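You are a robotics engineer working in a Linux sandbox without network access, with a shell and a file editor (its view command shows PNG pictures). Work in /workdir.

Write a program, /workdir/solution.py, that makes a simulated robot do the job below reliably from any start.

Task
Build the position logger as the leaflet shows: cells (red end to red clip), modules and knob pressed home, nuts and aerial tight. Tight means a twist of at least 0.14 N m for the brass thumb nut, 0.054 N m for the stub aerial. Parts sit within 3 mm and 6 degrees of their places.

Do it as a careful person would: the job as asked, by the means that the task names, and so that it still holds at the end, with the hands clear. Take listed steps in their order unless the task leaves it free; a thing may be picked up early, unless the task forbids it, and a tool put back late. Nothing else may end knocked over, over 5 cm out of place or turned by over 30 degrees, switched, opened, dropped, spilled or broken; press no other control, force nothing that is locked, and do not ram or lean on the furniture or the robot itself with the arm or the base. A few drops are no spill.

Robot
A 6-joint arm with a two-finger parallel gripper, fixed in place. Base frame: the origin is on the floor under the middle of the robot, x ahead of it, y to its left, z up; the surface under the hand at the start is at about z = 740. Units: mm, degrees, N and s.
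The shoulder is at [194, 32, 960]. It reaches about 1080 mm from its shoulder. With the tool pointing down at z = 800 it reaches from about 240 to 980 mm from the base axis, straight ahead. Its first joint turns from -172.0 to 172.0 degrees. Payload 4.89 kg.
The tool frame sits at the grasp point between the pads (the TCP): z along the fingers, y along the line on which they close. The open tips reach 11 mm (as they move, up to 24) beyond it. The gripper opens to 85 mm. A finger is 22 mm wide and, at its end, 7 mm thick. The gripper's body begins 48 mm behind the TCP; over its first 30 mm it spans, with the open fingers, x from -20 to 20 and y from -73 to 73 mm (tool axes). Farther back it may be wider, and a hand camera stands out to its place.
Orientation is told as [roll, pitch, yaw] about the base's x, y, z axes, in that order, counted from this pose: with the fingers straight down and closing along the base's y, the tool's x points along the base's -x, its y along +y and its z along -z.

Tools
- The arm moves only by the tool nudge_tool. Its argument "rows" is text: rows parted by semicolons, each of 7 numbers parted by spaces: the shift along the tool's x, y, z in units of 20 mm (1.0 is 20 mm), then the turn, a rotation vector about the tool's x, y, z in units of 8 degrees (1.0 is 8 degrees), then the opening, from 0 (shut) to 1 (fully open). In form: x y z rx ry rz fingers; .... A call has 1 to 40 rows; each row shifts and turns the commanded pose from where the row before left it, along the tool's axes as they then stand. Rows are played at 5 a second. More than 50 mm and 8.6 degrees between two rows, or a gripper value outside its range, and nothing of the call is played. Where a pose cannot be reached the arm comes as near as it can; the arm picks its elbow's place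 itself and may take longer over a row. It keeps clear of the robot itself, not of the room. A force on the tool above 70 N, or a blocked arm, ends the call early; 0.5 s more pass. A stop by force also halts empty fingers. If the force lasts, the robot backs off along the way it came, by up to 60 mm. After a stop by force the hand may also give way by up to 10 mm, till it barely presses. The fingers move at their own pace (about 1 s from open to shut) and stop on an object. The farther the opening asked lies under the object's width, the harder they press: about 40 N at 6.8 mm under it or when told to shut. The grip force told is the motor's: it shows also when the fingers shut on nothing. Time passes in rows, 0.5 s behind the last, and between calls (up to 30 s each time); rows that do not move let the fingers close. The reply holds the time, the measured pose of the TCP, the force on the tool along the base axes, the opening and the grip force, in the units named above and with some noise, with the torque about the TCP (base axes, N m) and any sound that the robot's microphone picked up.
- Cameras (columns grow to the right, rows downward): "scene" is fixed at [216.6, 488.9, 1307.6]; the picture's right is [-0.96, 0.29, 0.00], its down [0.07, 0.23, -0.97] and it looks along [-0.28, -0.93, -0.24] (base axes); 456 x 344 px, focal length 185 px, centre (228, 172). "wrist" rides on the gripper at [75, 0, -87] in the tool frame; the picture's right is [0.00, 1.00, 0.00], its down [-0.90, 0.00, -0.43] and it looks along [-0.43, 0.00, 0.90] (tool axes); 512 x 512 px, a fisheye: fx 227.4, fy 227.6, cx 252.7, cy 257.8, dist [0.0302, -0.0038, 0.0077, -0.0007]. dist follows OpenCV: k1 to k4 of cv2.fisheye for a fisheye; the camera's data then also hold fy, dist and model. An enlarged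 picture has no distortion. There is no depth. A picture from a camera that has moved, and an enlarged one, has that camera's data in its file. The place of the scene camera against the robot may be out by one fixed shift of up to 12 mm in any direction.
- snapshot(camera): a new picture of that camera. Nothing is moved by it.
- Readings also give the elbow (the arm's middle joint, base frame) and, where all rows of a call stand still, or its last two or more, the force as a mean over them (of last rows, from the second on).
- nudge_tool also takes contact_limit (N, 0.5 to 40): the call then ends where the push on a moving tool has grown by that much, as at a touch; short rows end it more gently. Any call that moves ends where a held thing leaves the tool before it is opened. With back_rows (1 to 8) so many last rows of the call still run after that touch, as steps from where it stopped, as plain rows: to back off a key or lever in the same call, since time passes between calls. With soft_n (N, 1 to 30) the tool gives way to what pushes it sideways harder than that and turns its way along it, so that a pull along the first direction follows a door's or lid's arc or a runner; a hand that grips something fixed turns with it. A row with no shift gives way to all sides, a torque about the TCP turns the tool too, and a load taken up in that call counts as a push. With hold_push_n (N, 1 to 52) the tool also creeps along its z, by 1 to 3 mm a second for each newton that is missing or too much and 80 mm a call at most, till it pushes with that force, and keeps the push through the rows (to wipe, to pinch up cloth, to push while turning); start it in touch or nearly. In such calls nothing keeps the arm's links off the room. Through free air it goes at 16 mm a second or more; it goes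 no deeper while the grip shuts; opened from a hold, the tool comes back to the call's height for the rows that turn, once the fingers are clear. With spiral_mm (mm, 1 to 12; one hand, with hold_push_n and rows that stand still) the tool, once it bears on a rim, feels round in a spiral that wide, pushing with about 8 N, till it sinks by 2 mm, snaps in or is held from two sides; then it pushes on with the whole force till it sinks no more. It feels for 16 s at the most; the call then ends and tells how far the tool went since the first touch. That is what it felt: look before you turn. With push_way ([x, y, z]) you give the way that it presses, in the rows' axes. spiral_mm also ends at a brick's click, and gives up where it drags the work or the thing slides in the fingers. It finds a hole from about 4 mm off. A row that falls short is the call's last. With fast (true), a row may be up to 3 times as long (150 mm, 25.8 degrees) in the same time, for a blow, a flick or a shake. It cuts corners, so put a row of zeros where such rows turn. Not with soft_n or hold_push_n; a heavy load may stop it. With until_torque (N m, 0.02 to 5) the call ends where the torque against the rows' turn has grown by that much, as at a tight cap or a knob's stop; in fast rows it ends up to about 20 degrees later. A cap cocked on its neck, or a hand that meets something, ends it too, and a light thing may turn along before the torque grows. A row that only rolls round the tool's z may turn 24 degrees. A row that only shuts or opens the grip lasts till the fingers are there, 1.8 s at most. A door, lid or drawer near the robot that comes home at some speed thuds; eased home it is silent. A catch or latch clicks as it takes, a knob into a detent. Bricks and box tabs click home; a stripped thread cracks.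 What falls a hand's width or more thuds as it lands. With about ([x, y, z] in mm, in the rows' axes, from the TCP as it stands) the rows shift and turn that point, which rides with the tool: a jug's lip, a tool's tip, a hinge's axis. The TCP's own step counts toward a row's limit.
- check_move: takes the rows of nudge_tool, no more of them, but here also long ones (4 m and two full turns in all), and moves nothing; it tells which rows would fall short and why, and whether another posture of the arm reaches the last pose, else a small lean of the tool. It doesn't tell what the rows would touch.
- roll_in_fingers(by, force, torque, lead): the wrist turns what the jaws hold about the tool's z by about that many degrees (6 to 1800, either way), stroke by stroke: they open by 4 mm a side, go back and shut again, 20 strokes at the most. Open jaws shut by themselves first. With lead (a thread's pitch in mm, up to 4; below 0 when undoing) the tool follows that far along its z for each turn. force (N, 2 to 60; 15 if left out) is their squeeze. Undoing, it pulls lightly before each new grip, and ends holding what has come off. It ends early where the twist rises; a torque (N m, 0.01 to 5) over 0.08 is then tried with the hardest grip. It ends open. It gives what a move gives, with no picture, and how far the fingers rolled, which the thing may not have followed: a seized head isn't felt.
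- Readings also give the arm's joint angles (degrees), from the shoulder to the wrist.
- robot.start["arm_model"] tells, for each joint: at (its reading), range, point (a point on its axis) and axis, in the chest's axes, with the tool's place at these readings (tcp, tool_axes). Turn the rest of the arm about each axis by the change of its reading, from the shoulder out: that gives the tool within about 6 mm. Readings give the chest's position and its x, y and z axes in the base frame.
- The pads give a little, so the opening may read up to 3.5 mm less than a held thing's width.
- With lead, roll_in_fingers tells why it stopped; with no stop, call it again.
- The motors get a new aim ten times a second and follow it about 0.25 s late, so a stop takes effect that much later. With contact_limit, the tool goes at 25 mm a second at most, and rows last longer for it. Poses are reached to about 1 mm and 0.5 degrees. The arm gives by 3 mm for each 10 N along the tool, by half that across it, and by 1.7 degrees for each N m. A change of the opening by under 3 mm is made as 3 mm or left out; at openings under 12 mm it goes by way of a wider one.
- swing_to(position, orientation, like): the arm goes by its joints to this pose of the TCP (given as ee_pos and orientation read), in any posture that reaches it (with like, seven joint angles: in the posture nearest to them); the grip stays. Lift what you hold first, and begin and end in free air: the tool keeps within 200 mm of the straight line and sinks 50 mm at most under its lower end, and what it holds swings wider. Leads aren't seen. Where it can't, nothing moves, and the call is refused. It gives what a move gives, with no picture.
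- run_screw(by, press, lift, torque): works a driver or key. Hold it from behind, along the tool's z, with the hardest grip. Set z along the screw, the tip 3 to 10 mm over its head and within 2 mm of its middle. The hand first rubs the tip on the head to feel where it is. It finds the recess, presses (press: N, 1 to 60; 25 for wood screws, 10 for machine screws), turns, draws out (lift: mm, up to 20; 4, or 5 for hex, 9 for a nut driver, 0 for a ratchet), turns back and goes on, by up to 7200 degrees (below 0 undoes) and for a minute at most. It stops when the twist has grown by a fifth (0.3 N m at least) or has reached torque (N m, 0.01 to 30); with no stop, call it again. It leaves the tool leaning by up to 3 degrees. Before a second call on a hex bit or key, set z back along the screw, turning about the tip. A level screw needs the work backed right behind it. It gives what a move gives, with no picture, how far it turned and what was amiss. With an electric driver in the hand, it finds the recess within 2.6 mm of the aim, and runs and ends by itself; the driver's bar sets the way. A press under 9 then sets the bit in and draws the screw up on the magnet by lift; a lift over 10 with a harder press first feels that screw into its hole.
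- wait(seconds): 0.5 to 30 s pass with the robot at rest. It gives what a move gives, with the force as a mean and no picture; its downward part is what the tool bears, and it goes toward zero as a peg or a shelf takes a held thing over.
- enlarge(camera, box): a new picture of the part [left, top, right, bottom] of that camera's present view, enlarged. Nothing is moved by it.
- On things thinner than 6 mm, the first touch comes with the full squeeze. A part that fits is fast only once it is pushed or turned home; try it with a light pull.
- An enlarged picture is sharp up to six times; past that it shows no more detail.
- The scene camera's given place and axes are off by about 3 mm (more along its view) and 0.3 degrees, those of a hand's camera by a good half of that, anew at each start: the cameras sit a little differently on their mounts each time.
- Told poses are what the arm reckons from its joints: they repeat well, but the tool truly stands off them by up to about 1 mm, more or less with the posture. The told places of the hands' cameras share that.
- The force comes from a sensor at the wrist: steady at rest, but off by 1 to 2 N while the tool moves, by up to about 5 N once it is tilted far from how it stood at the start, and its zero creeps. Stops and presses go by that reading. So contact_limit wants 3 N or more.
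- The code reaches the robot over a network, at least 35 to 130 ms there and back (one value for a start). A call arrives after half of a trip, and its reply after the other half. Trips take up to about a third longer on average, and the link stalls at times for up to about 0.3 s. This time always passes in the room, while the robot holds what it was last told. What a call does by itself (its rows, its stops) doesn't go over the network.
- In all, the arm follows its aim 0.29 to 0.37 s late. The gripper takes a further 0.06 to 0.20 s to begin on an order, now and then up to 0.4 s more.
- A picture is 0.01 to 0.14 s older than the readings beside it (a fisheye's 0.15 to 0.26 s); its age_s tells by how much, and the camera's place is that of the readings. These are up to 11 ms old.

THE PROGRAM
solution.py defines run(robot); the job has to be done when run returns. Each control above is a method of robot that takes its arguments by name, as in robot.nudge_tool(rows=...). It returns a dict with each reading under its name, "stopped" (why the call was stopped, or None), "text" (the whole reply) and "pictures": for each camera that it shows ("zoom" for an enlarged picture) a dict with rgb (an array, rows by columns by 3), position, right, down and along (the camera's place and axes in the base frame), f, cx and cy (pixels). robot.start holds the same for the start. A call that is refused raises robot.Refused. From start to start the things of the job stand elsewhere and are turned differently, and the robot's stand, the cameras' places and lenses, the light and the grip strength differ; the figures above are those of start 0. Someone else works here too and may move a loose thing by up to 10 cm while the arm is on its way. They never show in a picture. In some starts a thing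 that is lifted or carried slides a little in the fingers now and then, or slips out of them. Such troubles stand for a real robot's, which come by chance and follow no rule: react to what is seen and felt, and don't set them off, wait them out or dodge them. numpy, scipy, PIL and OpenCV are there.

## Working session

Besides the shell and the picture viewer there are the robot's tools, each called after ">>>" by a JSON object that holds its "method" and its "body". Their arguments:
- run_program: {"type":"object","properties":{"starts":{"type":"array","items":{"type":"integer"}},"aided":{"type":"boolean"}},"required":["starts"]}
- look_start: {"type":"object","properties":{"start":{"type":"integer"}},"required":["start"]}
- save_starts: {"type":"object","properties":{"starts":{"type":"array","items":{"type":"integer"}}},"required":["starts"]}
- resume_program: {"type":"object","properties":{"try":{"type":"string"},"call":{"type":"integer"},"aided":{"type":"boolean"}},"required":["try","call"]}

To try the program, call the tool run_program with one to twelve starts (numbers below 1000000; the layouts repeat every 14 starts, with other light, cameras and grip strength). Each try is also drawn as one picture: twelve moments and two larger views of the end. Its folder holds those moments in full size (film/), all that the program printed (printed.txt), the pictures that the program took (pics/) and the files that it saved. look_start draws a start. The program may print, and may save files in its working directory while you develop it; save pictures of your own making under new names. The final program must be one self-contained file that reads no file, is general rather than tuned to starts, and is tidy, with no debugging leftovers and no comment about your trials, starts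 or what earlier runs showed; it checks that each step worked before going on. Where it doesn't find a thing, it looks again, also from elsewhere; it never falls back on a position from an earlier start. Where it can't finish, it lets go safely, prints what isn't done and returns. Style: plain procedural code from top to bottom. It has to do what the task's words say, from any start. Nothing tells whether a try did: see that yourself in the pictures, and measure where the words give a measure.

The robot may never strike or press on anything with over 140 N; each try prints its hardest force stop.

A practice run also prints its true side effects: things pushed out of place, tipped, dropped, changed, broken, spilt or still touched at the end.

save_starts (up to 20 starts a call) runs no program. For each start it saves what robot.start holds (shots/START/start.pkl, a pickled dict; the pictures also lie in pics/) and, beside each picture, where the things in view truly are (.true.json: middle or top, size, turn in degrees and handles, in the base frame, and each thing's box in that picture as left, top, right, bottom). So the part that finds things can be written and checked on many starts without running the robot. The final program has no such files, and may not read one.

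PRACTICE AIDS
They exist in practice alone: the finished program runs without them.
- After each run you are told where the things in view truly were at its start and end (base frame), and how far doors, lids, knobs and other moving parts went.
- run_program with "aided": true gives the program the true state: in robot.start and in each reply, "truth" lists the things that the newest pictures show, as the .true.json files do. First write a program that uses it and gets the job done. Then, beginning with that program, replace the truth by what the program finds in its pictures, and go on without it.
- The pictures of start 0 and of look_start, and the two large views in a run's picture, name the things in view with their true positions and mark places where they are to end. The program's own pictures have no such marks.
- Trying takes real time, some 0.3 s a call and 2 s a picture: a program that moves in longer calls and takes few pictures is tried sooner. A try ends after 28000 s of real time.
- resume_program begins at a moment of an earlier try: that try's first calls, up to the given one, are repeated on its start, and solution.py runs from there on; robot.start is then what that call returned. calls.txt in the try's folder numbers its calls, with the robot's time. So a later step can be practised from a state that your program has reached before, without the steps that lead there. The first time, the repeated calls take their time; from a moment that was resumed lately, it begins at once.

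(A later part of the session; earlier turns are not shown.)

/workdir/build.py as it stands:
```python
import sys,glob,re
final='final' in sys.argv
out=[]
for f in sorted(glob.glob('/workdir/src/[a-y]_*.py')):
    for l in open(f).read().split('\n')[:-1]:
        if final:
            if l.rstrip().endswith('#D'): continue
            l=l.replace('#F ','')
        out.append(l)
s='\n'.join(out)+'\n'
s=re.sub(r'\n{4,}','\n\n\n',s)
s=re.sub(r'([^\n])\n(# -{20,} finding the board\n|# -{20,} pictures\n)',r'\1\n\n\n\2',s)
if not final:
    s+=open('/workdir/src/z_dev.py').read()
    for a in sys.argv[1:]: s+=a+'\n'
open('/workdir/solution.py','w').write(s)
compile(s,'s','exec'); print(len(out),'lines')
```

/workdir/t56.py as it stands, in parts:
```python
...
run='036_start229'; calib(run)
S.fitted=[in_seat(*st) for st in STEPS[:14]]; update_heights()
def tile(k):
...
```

```bash
cd /workdir; sed -i 's/^S.fitted=\[in_seat/S.out_of_reach=[]\nS.fitted=[in_seat/' t56.py; timeout 500 python t56.py; cat src/f_arm.py
```

```text
board None [ 650.71 -359.5    -0.72  269.92] [-0.47 -1.38  0.52  0.13  0.11 -0.14] [140. 133. 115.]
6 [ 202. -132.  758.]; 20 [ 264. -216.  748.]; 21 [-142. -187.  758.]; 22 [ -11. -200.  758.]; 26 [ 176. -165.  758.]; 34 [ 176. -182.  758.]; 87 [ 190. -176.  757.]; 

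12 [ 264. -215.  748.]; 16 [ -14. -202.  753.]; 16 [-142. -186.  758.]; 18 [ 202. -135.  758.]; 29 [ 180. -163.  758.]; 36 [ 74.  86. 758.]; 44 [-99. 102. 747.]; 50 [ 170. -173.  766.]; 59 [-95.  69. 802.]; 108 [316. -90. 748.]; 

tcp [ -0.    47.95 980.12] [ True] [-37.21  41.81  54.53  85.5   98.1  -36.36]
760 [(-120, -110, 110), (-105, -110, 110), (0, -110, 110), (105, -110, 110), (120, -110, 110)]
786 [(-120, -110, 100), (-105, -110, 100), (0, -110, 110), (105, -110, 100), (120, -110, 100)]
805 [(-120, -110, 95), (-105, -110, 95), (0, -110, 110), (105, -110, 95), (120, -110, 95)]
845 [(-120, -10, 80), (-105, -95, 80), (0, -95, 110), (105, -95, 80), (120, -10, 80)]


# ---------------------------------------------------------------- the arm
class Trouble(Exception):
    """A step did not go as meant."""


class OutOfReach(Trouble):
    """The arm cannot get to a pose."""


SHOULDER = np.array([60.0, 0, 960])
UPPER_ARM, FOREARM, SIDE_STEP, WRIST, TOOL = 425, 392, 134, 100, 242
JOINT_RANGES = np.array([[-165, -90, 10, -60, 20, -168], [165, 108, 156, 268, 160, 168]])
DOWN = np.diag([-1.0, 1, -1])
CAMERA, CAMERA_LEAN = np.array([75.1, 0, -87.33]), 25.5
FULL_OPENING, PLAY, TIGHT_PLAY = 85, 8, 4.5
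# Points on a finger: along the tool's x, back from the tip, its thickness there, and how far through that.
FINGER = np.array([(x, 0, 7, through) for x in np.linspace(-11, 11, 7) for through in (0.1, 0.55, 1)]
                  + [(x, back, thick, through)
                     for back, thick in ((4, 7), (9, 7), (15, 10), (22, 13), (30, 15), (39, 23), (48, 31))
                     for x in (-11, 0, 11) for through in (0.1, 0.55, 1)])
BODY = np.array([(x, y, -48) for x in (-20, 0, 20) for y in np.linspace(-73, 73, 9)]
                + [(x, y, -68) for x in (-20, 0, 20) for y in (-73, -55, 55, 73)]
                + [(x, y, z) for x in (-38, 38) for y in (-42, -20, 0, 20, 42) for z in (-70, -93, -116, -140)]
                + [CAMERA + back + 35 * d for back in (0, np.array([15, 0, -32])) for d in directions(24)])


def posture(points, axes):
    """Joint angles for poses of the tool (NaN out of reach), and the middles of the wrist's joints."""
    along = axes[..., 2]
    outer = points - TOOL * along - SHOULDER
    with np.errstate(invalid="ignore"):
        swing = np.arctan2(outer[..., 1], outer[..., 0]) - np.arcsin(SIDE_STEP / np.hypot(outer[..., 0], outer[..., 1]))
        ahead = np.stack([np.cos(swing), np.sin(swing), 0 * swing], -1)
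        side = np.cross(Z, ahead)
        link = unit(np.cross(side, along))
        inner = outer + WRIST * link
        far, high = (inner * ahead).sum(-1), inner[..., 2]
        elbow = np.arccos((far**2 + high**2 - UPPER_ARM**2 - FOREARM**2) / (2 * UPPER_ARM * FOREARM))
        lift = np.arctan2(far, high) - np.arctan2(FOREARM * np.sin(elbow), UPPER_ARM + FOREARM * np.cos(elbow))
        bend = lift + elbow - np.arctan2(link[..., 2], -(link * ahead).sum(-1))
        roll = np.arctan2((np.cross(link, axes[..., 0]) * along).sum(-1), (link * axes[..., 0]).sum(-1))
        joints = np.stack([swing, lift, elbow, bend, np.arccos((along * side).sum(-1)), roll], -1)
    return np.degrees(joints), np.nan_to_num(np.stack([outer, inner, inner - SIDE_STEP * side], -2)) + SHOULDER


def axes_at(joints):
    swing, lift, elbow, bend, tilt, roll = np.moveaxis(joints, -1, 0)
    return rot(Z, swing) @ rot(Y, lift + elbow - bend) @ rot(-X, tilt) @ rot(Y, roll) @ np.array([-X, Z, Y])


def reachable(points, axes):
    """Whether the arm gets there, and a little higher, with its wrist clear of the room and of itself."""
    joints, wrist = posture(points, axes)
    good = ((joints > JOINT_RANGES[0]) & (joints < JOINT_RANGES[1])).all(-1)
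    good &= posture(points + 72 * Z, axes)[0][..., 2] > 5
    good &= np.hypot(*np.moveaxis(wrist[..., 0, :2] - SHOULDER[:2], -1, 0)) > 270
    for refused in S.out_of_reach:
        good &= (abs(joints - refused) > [7, 10, 10, 15, 12, 50]).any(-1)
    clear = (wrist[..., 2] > 860) & (height_over(S.wide_heights, wrist) > 70) & (on_board(wrist)[..., 1] < 210)
    return good & clear.all(-1)


def effort(points, axes):
    """How far the joints have to turn to get there."""
    return np.nan_to_num(abs(posture(points, axes)[0] - posture(S.point, S.axes)[0]).max(-1), nan=360)


def fingertip(gap):
    """How far the tips stand beyond the TCP."""
    return np.sqrt(57.15**2 - (gap / 2 - 4.9)**2) - 32.85


def finger_points(width, play=PLAY, samples=FINGER):
    """Points on both fingers in the tool's frame, as they open and shut round a thing that wide."""
    width = np.asarray(width, float)[..., None]
    x, back, thick, through = samples.T
    x, y, z = np.broadcast_arrays(x, width / 2 + through * (thick + play / 2), fingertip(width) - back)
    return np.concatenate([np.stack([x, y, z], -1), np.stack([x, -y, z], -1)], -2)


def lowest_over(heights, shape, points, axes):
    return height_over(heights, shape @ np.swapaxes(axes, -1, -2) + points[..., None, :]).min(-1)


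def clearance(points, axes, width):
    return np.minimum(lowest_over(S.near_heights, finger_points(width), points, axes),
                      lowest_over(S.wide_heights, BODY, points, axes) - 2)


def tight_clearance(points, axes, width):
    return np.minimum(lowest_over(S.heights, finger_points(width, TIGHT_PLAY), points, axes),
                      lowest_over(S.wide_heights, BODY, points, axes))


def act(control, **arguments):
    """Calls a control of the robot, keeps its readings and notices a part that is lost."""
    try:
        reply = getattr(S.robot, control)(**arguments)
    except S.robot.Refused as refusal:
        S.point, S.axes = measured()
        raise Trouble(f"the robot refused: {refusal}")
    if "ee_pos" in reply:
        S.reading = reply
        S.snapped |= "snap" in reply["text"]
        if reply["stopped"]:
            S.point, S.axes = measured()
        if S.held and reply["finger_gap"] < S.held.width - 6:
            S.held, S.survey_due = None, True
            raise Trouble("the part left the fingers")
    return reply


def measured():
    return np.array(S.reading["ee_pos"]), tool_axes(S.reading["orientation"])


def rows_through(poses):
    """The rows that lead from the commanded pose through these, at the present opening."""
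    rows = []
    for (start, before), (end, after) in zip([(S.point, S.axes)] + poses, poses):
        turn = Rotation.from_matrix(before.T @ after).as_rotvec(degrees=True)
        row = *(end - start) @ before / 20, *turn / 8, S.opening / FULL_OPENING
        rows.append(" ".join(f"{value:.5f}" for value in row))
    return "; ".join(rows)


def play(poses, **options):
    """Plays one row for each pose; returns why they were stopped, if they were."""
    rows = rows_through(poses)
    S.point, S.axes = poses[-1]
    reply = act("nudge_tool", rows=rows, **options)
    short = re.search(r"out of reach.*?row (\d+)", reply["text"])
    if short and not reply["stopped"]:
        note("!! short", short.string[short.start():].split("\n")[0], reply["joint angles"])  #D
        S.point, S.axes = poses[int(short[1]) - 1]
        S.out_of_reach.append(posture(S.point, S.axes)[0])
        act("nudge_tool", rows=rows_through(in_steps([measured()], 45) + [measured()]))
        S.point, S.axes = measured()
        raise OutOfReach("the arm fell short")
    if reply["stopped"] and not options:
        S.out_of_reach.append(posture(*poses[-1])[0])
        raise Trouble(reply["stopped"])
    return reply["stopped"]


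def in_steps(poses, step):
    """Poses at most step mm and one row's turn apart that lead through these."""
    steps = []
    for (start, before), (end, after) in zip([(S.point, S.axes)] + poses, poses):
        turn = Rotation.from_matrix(before.T @ after).as_rotvec()
        count = int(np.ceil(max(np.linalg.norm(end - start) / step, np.degrees(np.linalg.norm(turn)) / 8.3) - 0.001))
        steps += [(start + (end - start) * share, before @ Rotation.from_rotvec(turn * share).as_matrix())
                  for share in np.arange(1, count + 1) / count]
    return steps


def follow(poses, step, still=0, **options):
    """Moves the tool through the poses; returns why it was stopped, if it was."""
    steps = in_steps(poses, step) + poses[-1:] * still
    for first in range(0, len(steps), 40):
        stopped = play(steps[first:first + 40], **options)
        if stopped:
            return stopped


def shift(by, step):
    follow([(S.point + by, S.axes)], step)


def set_opening(opening):
    S.opening = min(opening, FULL_OPENING)
    play([(S.point, S.axes)] * 2)


def route(point, axes, opening, bulge):
    """A way to the pose over everything between, bulging outward; it ends as far above the pose as keeps it clear.

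    The hand's clearance is checked four times in each row."""
    start, end = posture(S.point, S.axes)[0], posture(point, axes)[0]
    length, turn = np.linalg.norm(point - S.point) + 2 * bulge, np.nan_to_num(abs(end - start)).max()
    rows = int(max(length / travel_step(), turn / 8)) + 1
    share = np.linspace(0, 1, 4 * rows + 1)[:, None]
    points = S.point + (point - S.point) * share
    points += bulge * np.sin(np.pi * share) * unit((points - SHOULDER) * [1, 1, 0])
    if np.isnan(start + end).any():
        turns = S.axes @ Rotation.from_rotvec(Rotation.from_matrix(S.axes.T @ axes).as_rotvec() * share).as_matrix()
    else:
        turns = axes_at(start + (end - start) * share)
    gap = S.reading["finger_gap"]
    shape = np.r_[finger_points(np.linspace(gap, gap if S.held else opening, 3)).reshape(-1, 3), BODY]
    if S.held:
        shape = np.r_[shape, S.models[S.held.kind].edges[::5] @ S.held.axes.T + S.held.origin]
    floor = TRAY + 20 if np.linalg.norm((point - S.point)[:2]) + bulge > 50 else TABLE
    needed = np.maximum(10 - lowest_over(np.maximum(S.wide_heights, floor), shape, points, turns), 0)
    least, lift = (ndimage.maximum_filter1d(needed, size)[::4] for size in (9, 17))
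    lift[[0, -1]] = np.maximum(least[[0, -1]], np.minimum(lift[[1, -2]], 60))
    return list(zip(points[::4] + lift[:, None] * Z, turns[::4]))


def travel_step():
    return 30 if S.held else 44


def share_in_reach(poses):
    """How much of the way through these poses the robot finds within its reach, from 0 to 1."""
    poses = poses[::-(len(poses) // 40 + 1)][::-1]
    short = re.search(r"fall short\D*(\d+)", act("check_move", rows=rows_through(poses))["text"])
    short and note("!! check", len(poses), short.string[:150], posture(*poses[-1])[0].round())  #D
    return (int(short[1]) - 1) / len(poses) if short else 1


def travel(point, axes, opening=None):
    """Goes to the pose, or above it, by the first route within the robot's reach that leaves room to rise again.

    An empty hand that is hemmed in by the robot's own body goes back the way it came."""
    opening = S.opening if opening is None else opening
    overhead, shares = point + np.clip(850 - point[2], 0, 55) * Z, []
    for bulge in (0, 90, 180):
        poses = route(point, axes, opening, bulge)
        overhead = poses[-1][0] if NO_OVERHEAD else overhead  #D
        shares.append(share_in_reach(poses + [(overhead, axes)]))
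        if shares[-1] == 1:
            break
    else:
        hemmed_in = max(shares) < 0.25
        S.out_of_reach.append((posture(S.point, S.axes) if hemmed_in else posture(point, axes))[0])
        if hemmed_in and not S.held:
            note("way back", len(S.way_back))  #D
            way, S.way_back = S.way_back, []
            follow(way, 20)
        raise OutOfReach("the arm finds no way there")
    if opening != S.opening:
        follow(poses[:1], 20)
    S.opening, S.way_back = opening, poses[::-1]
    follow(poses, travel_step() + 1, still=3)
    S.point, S.axes = measured()


def approach(point, axes, step, limit):
    """Goes slowly to a pose close by, on through stops that do not recur; returns how far it stays from the pose."""
    for again in (False, True, True, True):
        before = measured()[0]
        if not follow([(point, axes)], step, contact_limit=limit) or np.linalg.norm(S.point - point) < 2.2:
            break
        if again and np.linalg.norm(S.point - before) < 1:
            break
    return np.linalg.norm(S.point - point)


def trim(point, axes, step=8):
    """Goes to a pose close by, and makes up for what the arm falls short of it."""
    follow([(point, axes)], step, still=2)
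    for _ in range(3):
        at, turned = measured()
        if np.linalg.norm(at - point) < 0.4 and abs(turned - axes).max() < 0.006:
            break
        S.point, S.axes = point + 0.85 * (at - point), turned
        follow([(point, axes)], step, still=2)


def touch_down(point, axes):
    """Sinks to just under the pose, or till it bears; returns how far above the pose that is."""
    approach(point - 1.5 * Z, axes, 1.5, 4)
    return measured()[0][2] - point[2]


def push(force, rows=8, **options):
    """Presses along the tool with that force."""
    play([(S.point, S.axes)] * rows, hold_push_n=force, **options)
    S.point, S.axes = measured()


def zoom(pixel, half):
    left, top = np.round(np.clip(pixel - half, 0, 511 - 2 * half)).astype(int).tolist()
    return act("enlarge", camera="wrist", box=[left, top, left + 2 * half, top + 2 * half])["pictures"]["zoom"]


def look(target, distance, side, lean, field, raised=0):
    """An enlarged picture of target, field mm to each side, from as near the asked side and lean as the arm gets."""
    more_lean, swing, back = np.mgrid[-35:50:5, -90:91:15, 0:180:12].reshape(3, -1)
    axes = rot(Z, side + swing) @ rot(Y, CAMERA_LEAN - lean - more_lean) @ DOWN
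    points = target - axes @ CAMERA - axes @ rot(Y, -CAMERA_LEAN) @ Z * (distance + back)[:, None]
    clear = (points[:, 2] > 842) & (clearance(points, axes, FULL_OPENING) > 16)
    for _ in range(8):
        good = clear & reachable(points, axes)
        if not good.any():
            break
        best = np.where(good, np.maximum(more_lean, -1.5 * more_lean) + 0.4 * abs(swing) + 0.12 * back, np.inf).argmin()
        with suppress(OutOfReach):
            travel(points[best], axes[best], FULL_OPENING)
            half = int(S.lens["f"] * np.arctan(field / (distance + back[best]))) + 1
            return zoom(np.array([S.lens["cx"], S.lens["cy"] - raised]), half)
    raise OutOfReach("the arm finds no view of the place")


def close_views(middle, field=40, distance=210):
    outward = heading(middle - SHOULDER)
    sides = [(outward - 45, 35), (outward, 5), (outward + 45, 35)]
    if np.sin(np.radians(heading(-S.axes[:, 0]) - outward)) > 0:
        sides.reverse()
    return [calibrated(look(middle, distance, side, lean, field)) for side, lean in sides]
```

```bash
cd /workdir; cat src/h_handling.py
```

```text
# ---------------------------------------------------------------- planning a grasp
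# Diameter, and the stretch of its axis, by which a round part is held.
ROUND_GRIPS = {"cell": (18.3, 20, 44), "pillar": (10.5, 0, 24), "nut": (19.1, 5, 14), "knob": (17.2, 0, 16),
               "aerial": (13.3, 0, 24)}
# How far the tips reach past the middle of that stretch when the part goes to its seat, the first choice first.
SEATING_DEPTHS = {"cell": (6, 4), "pillar": (3, -2), "nut": (5, 3), "knob": (3.5, 0), "aerial": (7.5, 5),
                  "cover": (8, 6)}
SKEWS = [(a, b) for a in (-20, -10, 0, 10, 20) for b in (-20, -10, 0, 10, 20) if np.hypot(a, b) < 23]
YAWS = rot(Z, np.arange(0, 360, 15))


def grip_lines(kind, seating):
    """The ways to close on a part: direction, width, middle and half of the line that the pads bear on, cost."""
    if kind == "cover":
        return [(way, 14, np.array([*HANDLE, 19]), 27 * X, 0) for way in (Y, -Y)]
    if kind in PADS:
        _, _, width, depth, _ = PADS[kind]
        return ([(way, depth, 11.15 * Z, width / 2 * X, 0) for way in (Y, -Y)]
                + [(way, width, 11.15 * Z, depth / 2 * Y, 2 if seating else 0.3) for way in (X, -X)]
                + [(way, PLUGS[kind], 5 * Z, 4 * Z, 1.5) for way in (X, -X) if not seating])
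    diameter, low, high = ROUND_GRIPS[kind]
    lines = [(way, diameter, (low + high) / 2 * Z, (high - low) / 2 * Z, 0) for way in YAWS @ Y]
    by_the_ends = not seating and kind in ("pillar", "nut", "knob")
    return lines + [(way, high, high / 2 * Z, 4 * X, 3) for way in (Z, -Z)] * by_the_ends


def chosen(grasps, which):
    return types.SimpleNamespace(**{name: values[which] for name, values in vars(grasps).items()})


def way_out(axes):
    """The most upward direction in the plane of the pads."""
    return unit(Z - axes[..., 1] * axes[..., 2:, 1])


def grasps_along(part, grip_line, skew, pitch, depth, aside):
    """Grasps on one grip line: pitched about the closing direction, reaching past its middle, and set off to the side.

    axes and point are the tool's pose in the part's frame once it is held. With a skew the
    fingers meet the part at that slant, and turn it as they shut."""
    closing, width, middle, half, cost = grip_line
    along = rot(closing, pitch) @ (-Z if abs(closing[2]) < 0.5 else X)
    across = np.cross(closing, along)
    twist = skew[0] * unit(half) + skew[1] * np.cross(closing, unit(half))
    slant = Rotation.from_rotvec(twist, degrees=True).as_matrix()
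    lean, slope = angle(along @ (part.axes @ slant).T, -Z), abs((part.axes @ slant @ closing)[2])
    lines = (np.linspace(-1, 1, 21)[:, None] * half + np.array([closing, -closing])[:, None] * width / 2) @ slant
    overlap = np.where(abs(lines @ across.T - aside) < 10, depth - lines @ along.T, 0)
    covered = (overlap > 0.8).mean(1).min(0) * 2 * np.linalg.norm(half)
    cost += (lean / 35)**2 + 12 * slope**2 + abs(aside) / 5 + (depth.max() - depth) / 8 + np.hypot(*skew) / 6
    cost += np.maximum(14 - covered, 0) / 4 + 3 * np.maximum(2.8 - overlap.max(1).min(0), 0)
    keep = (lean < 64) & (slope < 0.62) & (covered > 4)
    if width == PLUGS.get(part.kind):
        deepest = middle[2] + along[:, 2] * depth + across[:, 2] * aside + 11 * abs(across[:, 2])
        keep &= (along[:, 2] > 0) & (deepest < 9.3)
    axes = np.stack([across, np.broadcast_to(closing, along.shape), along], -1)[keep]
    offset = (along * (depth - fingertip(width))[:, None] + across * aside[:, None])[keep]
    span = max(width, 2 * abs(lines @ closing).max())
    grasps = types.SimpleNamespace(axes=axes, point=middle + offset, cost=cost[keep],
                                   tool_axes=part.axes @ slant @ axes,
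                                   tool_point=part.origin + (middle + offset @ slant.T) @ part.axes.T,
                                   width=np.full(len(axes), float(width)), span=np.full(len(axes), float(span)))
    tips = finger_points(span, TIGHT_PLAY, FINGER[[0, 20]])
    grasps = chosen(grasps, lowest_over(S.heights, tips, grasps.tool_point, grasps.tool_axes) > 0)
    return chosen(grasps, reachable(grasps.tool_point, grasps.tool_axes))


def room_round(grasps):
    """The clearance of the grasps with the usual and with the least opening, and whether anything stands close by."""
    points, axes, span = grasps.tool_point, grasps.tool_axes, grasps.span
    rooms = [np.minimum(gauge(points, axes, span), gauge(points + 10 * way_out(axes), axes, span))
             for gauge in (clearance, tight_clearance)]
    return *rooms, lowest_over(S.wide_heights, finger_points(span), points, axes) < 0


def possible_grasps(part, seating, skews=((0, 0),)):
    """The grasps by which a part can be taken where it lies, the best first."""
    if seating:
        pitches = (-90, 90) if part.kind == "cell" else (0,)
        depths = SEATING_DEPTHS.get(part.kind, (7.2, 5.2, 3.3))
        shifts = (0, -4, 4) if part.kind in (*PADS, "cell") else (0,)
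    else:
        pitches, depths, shifts = np.arange(0, 360, 7.5), (7, 5, 3, 2, 1, 0, -1, -3, -5, -7), np.arange(-12, 13, 3)
    choices = [grid.ravel() for grid in np.meshgrid(pitches, depths, shifts)]
    update_heights(without=part)
    families = [vars(grasps_along(part, line, skew, *choices))
                for line in grip_lines(part.kind, seating) for skew in skews]
    grasps = types.SimpleNamespace(**{name: np.concatenate([each[name] for each in families]) for name in families[0]})
    grasps = chosen(grasps, np.argsort(grasps.cost)[:20000])
    points, axes = grasps.tool_point, grasps.tool_axes
    batches = np.array_split(np.arange(len(points)), 20)
    room, tight, crowded = np.hstack([room_round(chosen(grasps, batch)) for batch in batches])
    grasps.opening = grasps.span + np.where(room > 0, PLAY, TIGHT_PLAY)
    grasps.cost += 4 * (room <= 0) + np.maximum(2.5 - np.where(room > 0, room, tight), 0)
    grasps.cost += 0.6 * crowded + effort(points, axes) / 250
    for point, turned in S.failed_grasps:
        grasps.cost += 8 * np.exp(-np.sum((points - point)**2, 1) / 200 - np.sum((axes - turned)**2, (1, 2)) / 0.3)
    update_heights()
    order = np.argsort(grasps.cost)
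    return chosen(grasps, order[room[order] > 0.8] if seating else order[tight[order] > 0])


def plan_seating(part, seat):
    """A grasp, and the tool's pose at the seat, that put the part in with the tool upright; None if there is none."""
    if part.kind not in ("cell", "cover") and angle(part.axes[:, 2], Z) > 12:
        return None
    turns = YAWS if part.kind in ROUND_GRIPS else YAWS[:1]
    goals = S.board_axes @ rot(Y, 90 * (part.kind == "cell")) @ turns
    grasps = possible_grasps(part, True)
    which, goal = np.nonzero((goals[None] @ grasps.axes[:, None])[..., 2, 2] < -0.999)
    grasps = chosen(grasps, which)
    points, axes = world(*seat) + np.einsum("nij,nj->ni", goals[goal], grasps.point), goals[goal] @ grasps.axes
    update_heights(without=part)
    good = reachable(points, axes) & (clearance(points, axes, grasps.width) > 1)
    crowded = lowest_over(S.wide_heights, finger_points(grasps.width), points, axes) < 0
    update_heights()
    if not good.any():
        return None
    best = np.where(good, grasps.cost + 0.4 * crowded + abs(posture(points, axes)[0][:, 5]) / 150, np.inf).argmin()
    return chosen(grasps, best), points[best], axes[best]


def free_spots():
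    """A few open places on the tray, well within reach."""
    bare = (S.near_heights == TRAY) & rectangle(0, -55, 590, 270)
    room = cv2.distanceTransform(bare.astype(np.uint8), cv2.DIST_L2, 5)
    reach = np.linalg.norm(world(GRID_U, GRID_V, 0)[..., :2] - SHOULDER[:2], axis=-1)
    merit = np.minimum(room, 36) - abs(reach - 650) / 40 - np.maximum(reach - 800, 0) / 4 - 100 * (room < 14)
    spots = []
    for _ in range(6):
        cell = np.unravel_index(merit.argmax(), merit.shape)
        spots.append(world(GRID_U[cell], GRID_V[cell], TRAY))
        merit[np.hypot(GRID_U - GRID_U[cell], GRID_V - GRID_V[cell]) < 45] = -np.inf
    return np.array(spots)


def plan_setting_down(kind, grasps):
    """The grasp, and the tool's pose at a free spot, that leave the part as nearly upright as can be; and their cost.

    A module that lay on its face is let go on its edge, a few mm up if the fingers need the room,
    so that it tips onto its plug."""
    model, leans = S.models[kind], np.arange(-60, 61, 7.5)
    level = rot(Y, leans) @ DOWN
    ups = np.einsum("gij,lj->gli", grasps.axes, level[:, 2])
    tcp_height = np.einsum("gli,gi->gl", ups, grasps.point) - (ups @ model.corners.T).min(-1)
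    fingers, body = (finger_points(grasps.width) @ level[:, 2].T).min(1), (BODY @ level[:, 2].T).min(0)
    room = tcp_height + np.minimum(fingers, body - 2)
    tilt = abs(angle(ups, Z) - 90 * (kind == "cell"))
    cost = np.interp(tilt, [0, 7.5, 16, 30, 82, 90, 100, 120, 180], [0, 2.5, 5, 14, 16, 18, 26, 32, 50])
    drop = np.maximum(1.6 - room, 0) * ((tilt > 60) & (room > -8) & (kind in PADS))
    cost += grasps.cost[:, None] + (leans / 35)**2 + np.maximum(3 - room, 0) / 2 + 1000 * (room + drop < 1.3)
    spots = free_spots()
    rank, yaw = (grid.ravel() for grid in np.mgrid[:len(spots), :len(YAWS)])
    for g, lean in zip(*np.unravel_index(np.argsort(cost, axis=None)[:400], cost.shape)):
        grasp, axes = chosen(grasps, g), YAWS[yaw] @ level[lean]
        points = spots[rank] + axes @ ((grasp.point - model.middle) @ grasp.axes)
        points[:, 2] = spots[0, 2] + tcp_height[g, lean] + drop[g, lean]
        good = reachable(points, axes) & (clearance(points, axes, grasp.width) > 1)
        if good.any():
            joints = posture(points, axes)[0]
            outward = (axes @ grasp.axes[2] * unit((points - SHOULDER) * [1, 1, 0])).sum(1)
            awkward = 25 * rank + abs(joints[:, 5]) / 3 + abs(joints[:, 4] - 90) / 3
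            awkward += 150 * abs(outward + 0.2) * (tilt[g, lean] > 25)
            best = np.where(good, awkward, np.inf).argmin()
            note("set down: tilt", tilt[g, lean], "lean", leans[lean], "room", room[g, lean], "at", on_board(spots[rank[best]]))  #D
            return cost[g, lean], grasp, points[best], axes[best]
    return None


def tidied(part):
    """The part's pose with a slight tilt taken as none, and a round part's y axis level."""
    axes = part.axes
    if part.kind == "pillar" and axes[2, 2] < 0:
        axes = axes @ rot(X, 180)
    if angle(axes[:, 2], Z) < 4:
        axes = rot(Z, heading(axes[:, 0]))
    if part.kind in ROUND_GRIPS:
        axes = frames(axes[:, 2])
    model = S.models[part.kind]
    sunk = -height_over(S.support[0], (model.corners - model.middle) @ axes.T + part.middle).min()
    part.middle = part.middle + np.clip(sunk, 0, 2) * Z
    part.axes, part.origin = axes, part.middle - axes @ model.middle
    return part


# ---------------------------------------------------------------- taking and leaving parts
def reach_for(grasp):
    """Brings the open fingers round a part."""
    point, axes = grasp.tool_point, grasp.tool_axes
    out = way_out(axes)
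    travel(point + 16 * out, axes, grasp.opening)
    if approach(point + 16 * out, axes, 4, 6) > 3 or approach(point + 0.5 * out, axes, 4, 6) > 2.2:
        state("met", point)  #D
        raise Trouble("the fingers met something on their way down")
    trim(point, axes)


def pick(part, grasp):
    point, axes = grasp.tool_point, grasp.tool_axes
    note("pick lean", angle(axes[:, 2], -Z), "width", grasp.width, "opening", grasp.opening, "cost", grasp.cost, "grasp", grasp.point)  #D
    S.failed_grasps.append((point, axes))
    reach_for(grasp)
    error = (measured()[0] - point) @ axes * [1, 0, 1]
    set_opening(0)
    note("gap", S.reading["finger_gap"], "F", S.reading["ft_force"])  #D
    if not grasp.width - 4 < S.reading["finger_gap"] < grasp.span + 2:
        raise Trouble("the fingers did not close on the part")
    S.failed_grasps.pop()
    S.held = placed(part.kind, grasp.axes.T, -grasp.point @ grasp.axes - error)
    S.held.width, S.held.taken_at = grasp.width, (point, axes)
    S.loose = [other for other in S.loose if other is not part]
    update_heights()
    shift(9 * way_out(axes), 3)


def in_hand():
    point, axes = measured()
    return placed(S.held.kind, axes @ S.held.axes, point + axes @ S.held.origin)


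def slide_in_fingers():
    """Looks at the held part and puts its place in the fingers right; returns how far it has slid out and turned.

    A pillar, in the fingers' shade, and the clear cover do not show well enough for this."""
    if S.held.kind in ("pillar", "cover"):
        return 0, 0
    (point, axes), expected = measured(), in_hand()
    lens = dict(S.lens, eye=point + axes @ CAMERA, axes=S.camera_axes @ axes.T)
    half = min(int((S.models[expected.kind].radius + 14) * 1.75), 150)
    view = calibrated(zoom(project(lens, expected.middle), half))
    across = np.cross(axes[:, 1], unit(expected.middle - view["eye"]))
    freedom = np.array([[*across, 0, 0, 0], [*axes[:, 1] / 4, 0, 0, 0], [0, 0, 0, *axes[:, 1]]])
    seen = refine(expected.kind, [view], expected.axes, expected.middle, freedom, masked=False)
    aside = (seen.middle - expected.middle) @ across
    turn = Rotation.from_matrix(seen.axes @ expected.axes.T).as_rotvec(degrees=True) @ axes[:, 1]
    note("in hand", expected.kind, "slide", aside, "y", (seen.middle - expected.middle) @ axes[:, 1], "turn", turn, "edge", seen.edge, "gap", S.reading["finger_gap"], keep=([view], seen))  #D
    slide = aside / (across @ axes[:, 2]) * (abs(aside) > 1.8 and seen.edge > 0.25)
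    turn *= abs(turn) > 8 and seen.edge > 0.4
    S.held.axes = rot(Y, turn) @ S.held.axes
    S.held.origin = (expected.middle - point) @ axes + slide * Z - S.held.axes @ S.models[expected.kind].middle
    return slide, turn


def release():
    """Counts the held part as loose again, where it is now."""
    S.last_moved, S.held = in_hand(), None
    S.loose.append(S.last_moved)
    update_heights()


def let_go():
    """Opens the fingers just enough and rises."""
    width = S.held.width
    release()
    set_opening(width + PLAY)
    shift(8 * Z, 4)


def set_down():
    """Leaves the held part at a free spot, as nearly upright as can be, or the cover where it came from."""
    for tries_left in (4, 3, 2, 1, 0):
        grasp = types.SimpleNamespace(axes=S.held.axes.T[None], point=-(S.held.origin @ S.held.axes)[None],
                                      width=np.array([S.held.width]), cost=np.zeros(1))
        plan = S.held.kind != "cover" and plan_setting_down(S.held.kind, grasp)
        point, axes = plan[2:] if plan else S.held.taken_at
        try:
            travel(point + 8 * Z, axes)
        except OutOfReach:
            if tries_left:
                continue
            point, axes = np.r_[S.point[:2], TABLE], S.axes
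        if any(slide_in_fingers()) and tries_left:
            continue
        height = touch_down(point, axes)
        note("down", height, S.reading["stopped"] and "touch", S.reading["ft_force"])  #D
        if height < 8 or not tries_left:
            break
        u, v, _ = on_board(in_hand().middle)
        S.clutter[rectangle(u, v, 40, 40)] = TRAY + height
        update_heights()
    let_go()


def stand_up(part):
    """Moves a part that cannot go straight to its seat to a free spot, turning it upright as far as the hand can."""
    twins = [part]
    if part.kind == "pillar" and part.axes[2, 2] < 0.5:
        twins.append(placed("pillar", part.axes @ rot(X, 180), 2 * part.middle - part.origin))
    plans = []
    for twin in twins:
        part.axes, part.origin = twin.axes, twin.origin
        grasps = possible_grasps(part, False)
        if grasps.cost.min(initial=99) > 4:
            grasps = possible_grasps(part, False, SKEWS)
        plan = len(grasps.cost) and plan_setting_down(part.kind, chosen(grasps, slice(3000)))
        plans += [plan] if plan else []
    if not plans:
        raise Trouble(f"the {part.kind} cannot be taken where it lies")
    pick(part, min(plans, key=lambda plan: plan[0])[1])
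    set_down()


def free_the_hand():
    """After trouble: backs off upward, and sets down what is still held."""
    S.point, S.axes = measured()
    if not S.held:
        set_opening(max(S.opening, S.reading["finger_gap"] + PLAY * (S.opening == 0)))
    with suppress(OutOfReach):
        shift((6 if S.held else 12) * Z, 3)
    S.point, S.axes = measured()
    if S.held:
        set_down()
```

```bash
cd /workdir; cat src/i_job.py; cat src/b_world.py; cat ends.py
```

```text
# ---------------------------------------------------------------- fitting the parts
COVER_LEVEL = BOARD + 24
SEATS = ([("cell", (u - 33, v, 770.5)) for u, v in CELL_SEATS]
         + [(name, (u, v, BOARD)) for name, (u, v, *_) in PADS.items()]
         + [("pillar", (u, v, BOARD)) for u, v in STUDS]
         + [("cover", (0, 0, COVER_LEVEL))]
         + [("nut", (u, v, COVER_LEVEL + 3)) for u, v in STUDS]
         + [("aerial", (*AERIAL_POST, 787)), ("knob", (*PADS["encoder"][:2], 788.3))])
# The seats lie a little off the printed frames, by which the board is measured.
STEPS = [(kind, np.add(seat, (-0.2, -0.4, 0))) for kind, seat in SEATS]
# A part's height above its seat at the first touch, its greatest height once it has entered, and the push to enter.
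ENTRIES = {"cell": (17, 14, 12), "pillar": (35, 12, 6), "cover": (15, 7.5, 6), "nut": (8, 6.7, 8),
           "aerial": (7.5, 6.2, 8), "knob": (10.5, 7, 12), **{name: (10, 7, 12) for name in PADS}}
# Lead of the thread in mm, and the twist to tighten it to in N m.
THREADS = {"nut": (0.8, 0.22), "aerial": (0.7, 0.08)}
SLIP_ON = ("pillar", "cover")
# Seconds after which a step is not tried again.
PATIENCE = 1800


def hover(point, axes):
    """Brings the held part just over its seat; returns the tool's place for the seated part."""
    rise = (ENTRIES[S.held.kind][0] + 3) * Z
    dev_drop(point + rise, axes)  #D
    travel(point + rise, axes)
    slide, turn = slide_in_fingers()
    if turn:
        raise Trouble("the part has turned in the fingers")
    point = point + slide * Z
    if approach(point + rise, axes, 4, 5) > 6:
        raise Trouble("the part met something above its seat")
    trim(np.r_[point[:2], max(S.point[2], (point + rise)[2])], axes)
    return point


def load():
    """The weight that hangs on the tool at rest."""
    return -act("wait", seconds=1.5)["ft_force"][2]


def enter(point, axes):
    """Sets the held part on its seat under a light push, feeling round for the opening unless it has clearly gone in.

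    A part that seems too high gets a light pull: if that meets resistance, it is in and has slid in the fingers."""
    kind = S.held.kind
    _, entered, force = ENTRIES[kind]
    for _ in range(2):
        point = hover(point, axes)
        own_weight, S.snapped = load(), False
        on_the_rim = touch_down(point, axes) > entered - 1 and not S.snapped
        state(f"touch w{own_weight:.2f}", point)  #D
        push(force, 4, **dict(spiral_mm=4 if kind in SLIP_ON else 3) if on_the_rim else {})
        state("spiral" if on_the_rim else "light", point)  #D
        S.dev_point = point  #D
        if S.snapped or measured()[0][2] - point[2] < entered:
            return
        push(1)
        shift(4 * Z, 1)
        if load() > own_weight + 1.3:
            state("HOLDS", point)  #D
            push(force)
            return
        state("free", point)  #D
    raise Trouble(f"the {kind} did not enter its seat")


def press_with_fingertips(kind, seat, axes):
    """Presses on the top of a part with the shut fingers."""
    top = 9.1 * Z + 33 * S.board_axes[:, 0] if kind == "cell" else S.models[kind].corners[:, 2].max() * Z
    point = world(*seat) + top + fingertip(0) * Z
    travel(point + (ENTRIES[kind][0] + 12) * Z, axes)
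    set_opening(0)
    if S.reading["finger_gap"] > 3:
        raise Trouble("the fingers did not shut")
    touch_down(point, axes)
    state("tips touch", point)  #D
    push(48, 12)
    state("tips push", point)  #D
    push(1)
    shift(10 * Z, 5)


def press_home(kind, seat, axes):
    """Presses a cell, a module or the knob that has entered its seat until it snaps."""
    for force in (20, 32):
        if not S.snapped:
            push(force)
            state(f"push {force}", S.dev_point)  #D
    push(1)
    state("unload", S.dev_point)  #D
    let_go()
    if not S.snapped:
        press_with_fingertips(kind, seat, axes)


def tighten(kind):
    """Turns the nut or the aerial that is between the fingers until it is tight."""
    lead, torque = THREADS[kind]
    for _ in range(5):
        text = act("roll_in_fingers", by=1800, lead=lead, torque=torque)["text"]
        S.point, S.axes = measured()
        S.opening = S.reading["finger_gap"]
        note("roll", on_board(S.point), S.opening, [l for l in text.split("\n") if "roll" in l or "twist" in l or "heard" in l or "stopped" in l])  #D
        if "torque asked" in text:
            shift(8 * Z, 4)
            return
        if "nothing" in text:
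            break
    raise Trouble(f"the {kind} did not come tight")


def screw_on(kind, point, axes):
    """Tightens a nut or the aerial that stands on its thread, taking it lower first if it has slid in the fingers."""
    push(1)
    state("unload", S.dev_point)  #D
    width, too_high = S.held.width, S.point[2] - point[2] - ENTRIES[kind][1]
    release()
    if too_high > 0:
        set_opening(width + PLAY)
        approach(S.point - (too_high + 1.5) * Z, axes, 2, 5)
        state("lower", point)  #D
    tighten(kind)


def in_seat(kind, seat):
    return placed(kind, S.board_axes @ rot(Y, 90 * (kind == "cell")), world(*seat))


def misplacement(part, goal):
    """How far a part stands from the goal sideways and upward, and how far it is turned."""
    turned = angle(part.axes.T, goal.axes.T)[2 if part.kind in ROUND_GRIPS else 0:].max()
    return np.linalg.norm((part.middle - goal.middle)[:2]), (part.middle - goal.middle)[2], turned


def seated(kind, seat):
    """Looks whether a part of this kind is in its seat; the clear cover is told by its handle."""
    goal = handle_of(in_seat(kind, seat)) if kind == "cover" else in_seat(kind, seat)
    views = close_views(goal.middle + 6 * Z * (kind == "cover"), 44)
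    seen = refine(goal.kind, views, goal.axes, goal.middle)
    aside, above, turned = misplacement(seen, goal)
    note("seated", kind, (seen.middle - goal.middle) @ S.board_axes, "turned", turned, "edge", seen.edge, "col", seen.colour, "snap", S.snapped, keep=(views, seen))  #D
    return seen.edge > 0.3 and aside < 4.5 and abs(above) < 3 and turned < 6


def has_entered(part, seat):
    """Whether a loose part already stands some way in its seat; a threaded one stays upright only if it has taken."""
    aside, above, turned = misplacement(part, in_seat(part.kind, seat))
    low_enough = part.kind in THREADS or above < (3 if part.kind in SLIP_ON else ENTRIES[part.kind][1])
    return aside < 4.5 and turned < 10 and low_enough


def put_in(part, seat):
    """Brings a part one step nearer to its seat; returns whether it should be in by now."""
    kind, plan = part.kind, plan_seating(part, seat)
    if not plan:
        stand_up(part)
        return False
    grasp, point, axes = plan
    if has_entered(part, seat):
        note("has entered")  #D
        if kind in THREADS:
            reach_for(grasp)
            tighten(kind)
        elif kind not in SLIP_ON:
            press_with_fingertips(kind, seat, axes)
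        return True
    pick(part, grasp)
    enter(point, axes)
    if kind in THREADS:
        screw_on(kind, point, axes)
    elif kind in SLIP_ON:
        push(1)
        let_go()
    else:
        press_home(kind, seat, axes)
    return True


def fit(kind, seat):
    """Works on one step of the leaflet; returns whether it is done."""
    if S.board_looks is None:
        board_tile()
    S.last_moved = tidied(find(kind, seat))
    if not put_in(S.last_moved, seat):
        return False
    if not seated(kind, seat):
        raise Trouble(f"the {kind} is not in its seat")
    S.loose = [part for part in S.loose if part is not S.last_moved]
    S.fitted.append(in_seat(kind, seat))
    S.board_looks, S.failed_grasps, S.out_of_reach = None, [], []
    update_heights()
    return True


def persist(work, *arguments):
    """Repeats a piece of work until it is done, freeing the hand after each trouble; returns whether it got done."""
    troubles, hand_free, deadline = 0, True, S.reading["time"] + PATIENCE
    while troubles < 12 and S.reading["time"] < deadline:
        try:
            if not hand_free:
                free_the_hand()
            hand_free = True
            if work(*arguments):
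                return True
        except (Trouble, ValueError) as trouble:
            print(f"Trying again: {trouble}")
            note("TROUBLE", trouble)  #D
            troubles, hand_free = troubles + 1, False
    return False


def withdraw():
    """Leaves the hand empty and well above the work."""
    with suppress(Trouble):
        free_the_hand()
    with suppress(Trouble):
        shift(max(920 - S.point[2], 0) * Z, 20)
    with suppress(Trouble):  #D
        look(world(0, 0, BOARD), 300, S.board[3] + 90, 15, 150)  #D


def prepare(robot):
    S.robot, S.reading, S.lens = robot, robot.start, robot.start["pictures"]["wrist"]
    S.point, S.axes = measured()
    S.opening, S.held, S.snapped = FULL_OPENING, None, False
    S.last_moved, S.board_looks, S.survey_due = None, None, True
    S.failed_grasps, S.out_of_reach, S.way_back = [], [], []
    S.mount, S.camera_shift = np.zeros(6), S.lens["position"] - S.point - S.axes @ CAMERA
    S.camera_axes = np.array([S.lens["right"], S.lens["down"], S.lens["along"]]) @ S.axes
    S.paints = {name: paint_table(palette) for name, palette in PAINTS.items()}
    S.models = {kind: build_model(solids) for kind, solids in SOLIDS.items()}
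    S.kinds, S.loose, S.fitted = [kind for kind, _ in STEPS], [], []
    S.kit = kit_heights()
    S.board_area = grown((S.kit >= BOARD) & rectangle(0, 0, 240, 170), 5)
    S.clutter = np.clip(TABLE + 1.1 * (GRID_V - LEAFLET_FOOT), 812, 1020).astype(np.float32)
    update_heights()


def run(robot):
    robot = logged(robot)  #D
    prepare(robot)
    done = 0
    done = resume()  #D
    if done or persist(locate_board):  #D
    #F if persist(locate_board):
        while done < len(STEPS) and checkpoint(done) and persist(fit, *STEPS[done]):  #D
        #F while done < len(STEPS) and persist(fit, *STEPS[done]):
            done += 1
    withdraw()
    note("END", done)  #D
    if done < len(STEPS):
        print("Not done:", ", ".join(kind for kind, _ in STEPS[done:]))
    else:
        print("The position logger is built.")


# ---------------------------------------------------------------- the heights of things on the table
GRID_U, GRID_V = np.meshgrid(np.arange(-460, 521), np.arange(-400, 401))


def rectangle(u, v, width, depth):
    return (abs(GRID_U - u) <= width / 2) & (abs(GRID_V - v) <= depth / 2)


def cells_of(points):
    """Row and column in the height maps of points given in the board frame."""
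    return np.clip(points[..., 1] + 400.5, 0, 800).astype(int), np.clip(points[..., 0] + 460.5, 0, 980).astype(int)


def kit_heights():
    heights = np.full(GRID_U.shape, TABLE, np.float32)
    for *outline, top in [(*TRAY_OUTLINE, TRAY)] + HOLDERS + FITTINGS:
        heights[rectangle(*outline)] = top
    return heights


def grown(image, radius):
    disc = cv2.getStructuringElement(cv2.MORPH_ELLIPSE, (2 * radius + 1,) * 2)
    return cv2.dilate(image.astype(np.float32), disc).astype(image.dtype)


def with_parts(heights, parts):
    heights = heights.copy()
    for part in parts:
        model = S.models[part.kind]
        points = on_board(np.r_[model.points, model.edges] @ part.axes.T + part.origin)
        np.maximum.at(heights, cells_of(points), points[:, 2])
    return heights


def update_heights(without=None):
    """Sets the maps: what parts may rest on, and what the fingers and the rest of the hand must clear."""
    ground = with_parts(S.kit, S.fitted)
    S.support = -grown(-ground, 5), grown(ground, 8)
    S.heights = np.maximum(with_parts(ground, [part for part in S.loose if part is not without]), S.clutter)
    S.near_heights, S.wide_heights = grown(S.heights, 2), grown(S.heights, 10)


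def height_over(heights, points):
    local = on_board(points)
    return local[..., 2] - heights[cells_of(local)]
"""measures the last six checks (4 nuts, aerial, knob) and shows the aerial and knob"""
import sys
from rf import *
import rf
def calib2(run):
    sh=sorted(shots(run)); v=raw(run,sh[1]); a=v['along']; p=v['position']+a*(760-v['position'][2])/a[2]
    calib(run,p[:2])
rows=[]
for run in sys.argv[1:]:
    calib2(run)
    L=[l.split() for l in open(f'runs/{run}/calls.txt')]
    s=''.join({'nudge_tool':'n','enlarge':'e','check_move':'c','wait':'W','roll_in_fingers':'R','snapshot':'s'}[l[3]] for l in L)
    sh=sorted(shots(run))
    ends=[m.end() for m in re.finditer('R+',s)]
    sets=[[k for k in sh if k>e][:3] for e in ends]+[sh[-3:]]
    out=[];ims=[]
    for calls in sets:
        views=[view_of(run,c) for c in calls]
        a=views[1]['axes'][2]; p=views[1]['eye']+a*(795-views[1]['eye'][2])/a[2]
        kind,seat=min(STEPS[14:],key=lambda st:np.linalg.norm((world(*st[1])-p)[:2]))
        goal=in_seat(kind,seat); seen=refine(kind,views,goal.axes,goal.middle)
        m=misplacement(seen,goal); out.append(f"{kind} {m[0]:.1f}/{m[1]:+.1f}/{m[2]:.0f}deg e{seen.edge:.2f}")
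        if kind!='nut': last=cv2.resize(views[0]['rgb'][:,:,::-1],(240,240),interpolation=cv2.INTER_AREA); cv2.putText(last,run[-3:],(5,20),0,0.7,(255,0,255),2); ims.append(last)
    print('  ',run,'; '.join(out))
    rows.append(np.vstack(ims[-2:]))
cv2.imwrite('a.png',np.hstack(rows))
```

```bash
cd /workdir; python build.py DROP=0.4 && python undefined.py; cat src/z_dev.py
```

```text
1756 lines
undefined []
unused ['run']
logged unused locals {'self', 'start', 'Refused'}
S never set set() S never read set()


# ---------------------------------------------------------------- DEV ONLY
import pickle, time, os
np.set_printoptions(precision=2, suppress=True, linewidth=200)
DEV = types.SimpleNamespace(out=None, calls=0, pics=0, t0=time.time(), log=[])
RESUME, LAST_STEP, NO_OVERHEAD, DROP = None, 99, False, 0
DEV.dropped, DEV.rng = set(), None


def dev_drop(point, axes):
    step = len(S.fitted)
    DEV.rng = DEV.rng or np.random.default_rng(int(abs(S.mount).sum() * 1e5))
    first = step not in DEV.dropped
    DEV.dropped.add(step)
    if not first or DEV.rng.random() >= DROP:
        return
    share = min(DEV.rng.uniform(0.6, 1.35), 1)
    if share == 1:
        travel(point + DEV.rng.uniform(0, 6) * Z, axes)
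    else:
        poses = route(point, axes, S.opening, 0)
        follow(poses[:max(int(len(poses) * share), 1)], 31, still=2)
    note("DROP", S.held.kind, share, on_board(in_hand().middle))
    width, S.held, S.survey_due = S.held.width, None, True
    set_opening(width + 6)
    raise Trouble("let go for practice")


def note(*args, keep=None):
    if DEV.out is None:
        DEV.out = open("out.txt", "w")
    tag = ""
    if keep and len(keep) == 2:
        views, pose = keep
        m, ims = S.models[pose.kind], []
        for view in views:
            c = project(view, pose.middle); half = min((m.radius + 10) * view["f"] / np.linalg.norm(pose.middle - view["eye"]), 256); k = 150 / half
            im = cv2.warpAffine(view["rgb"][:, :, ::-1].copy(), np.array([[k, 0, 150 - k * c[0]], [0, k, 150 - k * c[1]]]), (300, 300), flags=cv2.INTER_CUBIC)
            e = visible(m, unit(view["eye"] - pose.middle) @ pose.axes)[1] > 0
            for p in ((project(view, m.edges[e] @ pose.axes.T + pose.origin) - c) * k + 150)[::2]:
                cv2.circle(im, (int(p[0] * 4), int(p[1] * 4)), 3, (255, 0, 255), -1, cv2.LINE_AA, 2)
            ims.append(im)
        DEV.pics += 1; tag = f"[o{DEV.pics:03d}]"
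        cv2.imwrite(f"o{DEV.pics:03d}.jpg", np.hstack(ims))
        DEV.log.append((DEV.calls, args[0], [{k: v for k, v in view.items() if k not in ("rgb", "colours")} for view in views], vars(pose).copy(), S.held and vars(S.held).copy(), measured()))
    elif keep and len(keep) == 3:
        if keep[0].found.sum() > 40:
            im = sample(keep[0].view["rgb"], project(keep[0].view, world(GRID_U, GRID_V, PICTURE_LEVEL)))[:, :, ::-1].copy()
            im[grown(keep[0].found, 1) & ~keep[0].found] = (255, 0, 255); im[~keep[0].valid] //= 3
            cv2.imwrite(f"b{DEV.calls}.jpg", cv2.resize(im[280:520, 300:620][::-1], None, fx=2, fy=2))
    elif keep:
        cv2.imwrite(f"map{DEV.calls}.png", np.clip((S.heights[::-1] - 735) * 3, 0, 255).astype(np.uint8))
    if args[0] in ("END", "TROUBLE"):
        pickle.dump(DEV.log, open("fits.pkl", "wb"))
    print(f"{DEV.calls} {S.reading['time']:.0f}s", *[f"{a:.2f}" if isinstance(a, (float, np.floating)) else a for a in args], tag, file=DEV.out, flush=True)


def describe(p):
    return f"{p.kind} {on_board(p.middle).round(1)} tilt {angle(p.axes[:, 2], Z):.0f} s{p.score:.0f} e{p.edge:.2f} c{p.colour:.2f} lead {p.lead:.0f}"


def state(tag, point):
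    r = S.reading
    extra = [l[:110] for l in r["text"].split("\n") if l.startswith(("heard", "stopped", "the tool went", "fingers rolled"))]
    note("  ", tag, (measured()[0] - point) @ S.board_axes, "F", r["ft_force"], "gap", r["finger_gap"], *[l for l in extra if "changed by as much" not in l])


def logged(robot):
    first = dict(robot.start)
    if "wrist" not in first.get("pictures", {}):
        first["pictures"] = robot.snapshot(camera="wrist")["pictures"]

    class Proxy:
        start, Refused = first, robot.Refused

        def __getattr__(self, name):
            def call(**kw):
                DEV.calls += 1
                r = getattr(robot, name)(**kw)
                if "ee_pos" in r and (r["stopped"] and "as much as was asked" not in r["stopped"] and "spiral_mm" not in kw or "heard" in r["text"] and "snap" not in r["text"]):
                    note("!!", name, r["stopped"], [l for l in r["text"].split("\n") if "heard" in l], on_board(np.array(r["ee_pos"])), r["ft_force"], r["finger_gap"])
                if "ee_pos" in r and name == "nudge_tool" and len(kw) == 1 and "out of reach" not in r["text"] and not r["stopped"] and np.linalg.norm(S.point - r["ee_pos"]) > 4:
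                    note("!! off", S.point - r["ee_pos"], r["joint angles"])
                return r
            return call
    return Proxy()


KEEP = "out_of_reach mount camera_shift camera_axes board board_origin board_axes white_balance loose fitted clutter lens point axes opening".split()


def checkpoint(done):
    note("STEP", done, STEPS[done][0], f"real {time.time() - DEV.t0:.0f}")
    kept = {k: getattr(S, k) for k in KEEP}
    kept["lens"] = {k: v for k, v in S.lens.items() if k != "rgb"}
    kept["clutter"] = cv2.imencode(".png", S.clutter.astype(np.uint16))[1]
    pickle.dump((kept, DEV.calls), open(f"step{done}.pkl", "wb"))
    pickle.dump(DEV.log, open("fits.pkl", "wb"))
    return done <= LAST_STEP


def resume():
    if not RESUME:
        return 0
    kept, DEV.calls = pickle.load(open(f"/workdir/runs/{RESUME[0]}/step{RESUME[1]}.pkl", "rb"))
    kept["clutter"] = cv2.imdecode(kept["clutter"], -1).astype(np.float32)
    vars(S).update(kept)
    S.last_moved, S.survey_due = None, not S.loose
    update_heights()
    return RESUME[1]
```

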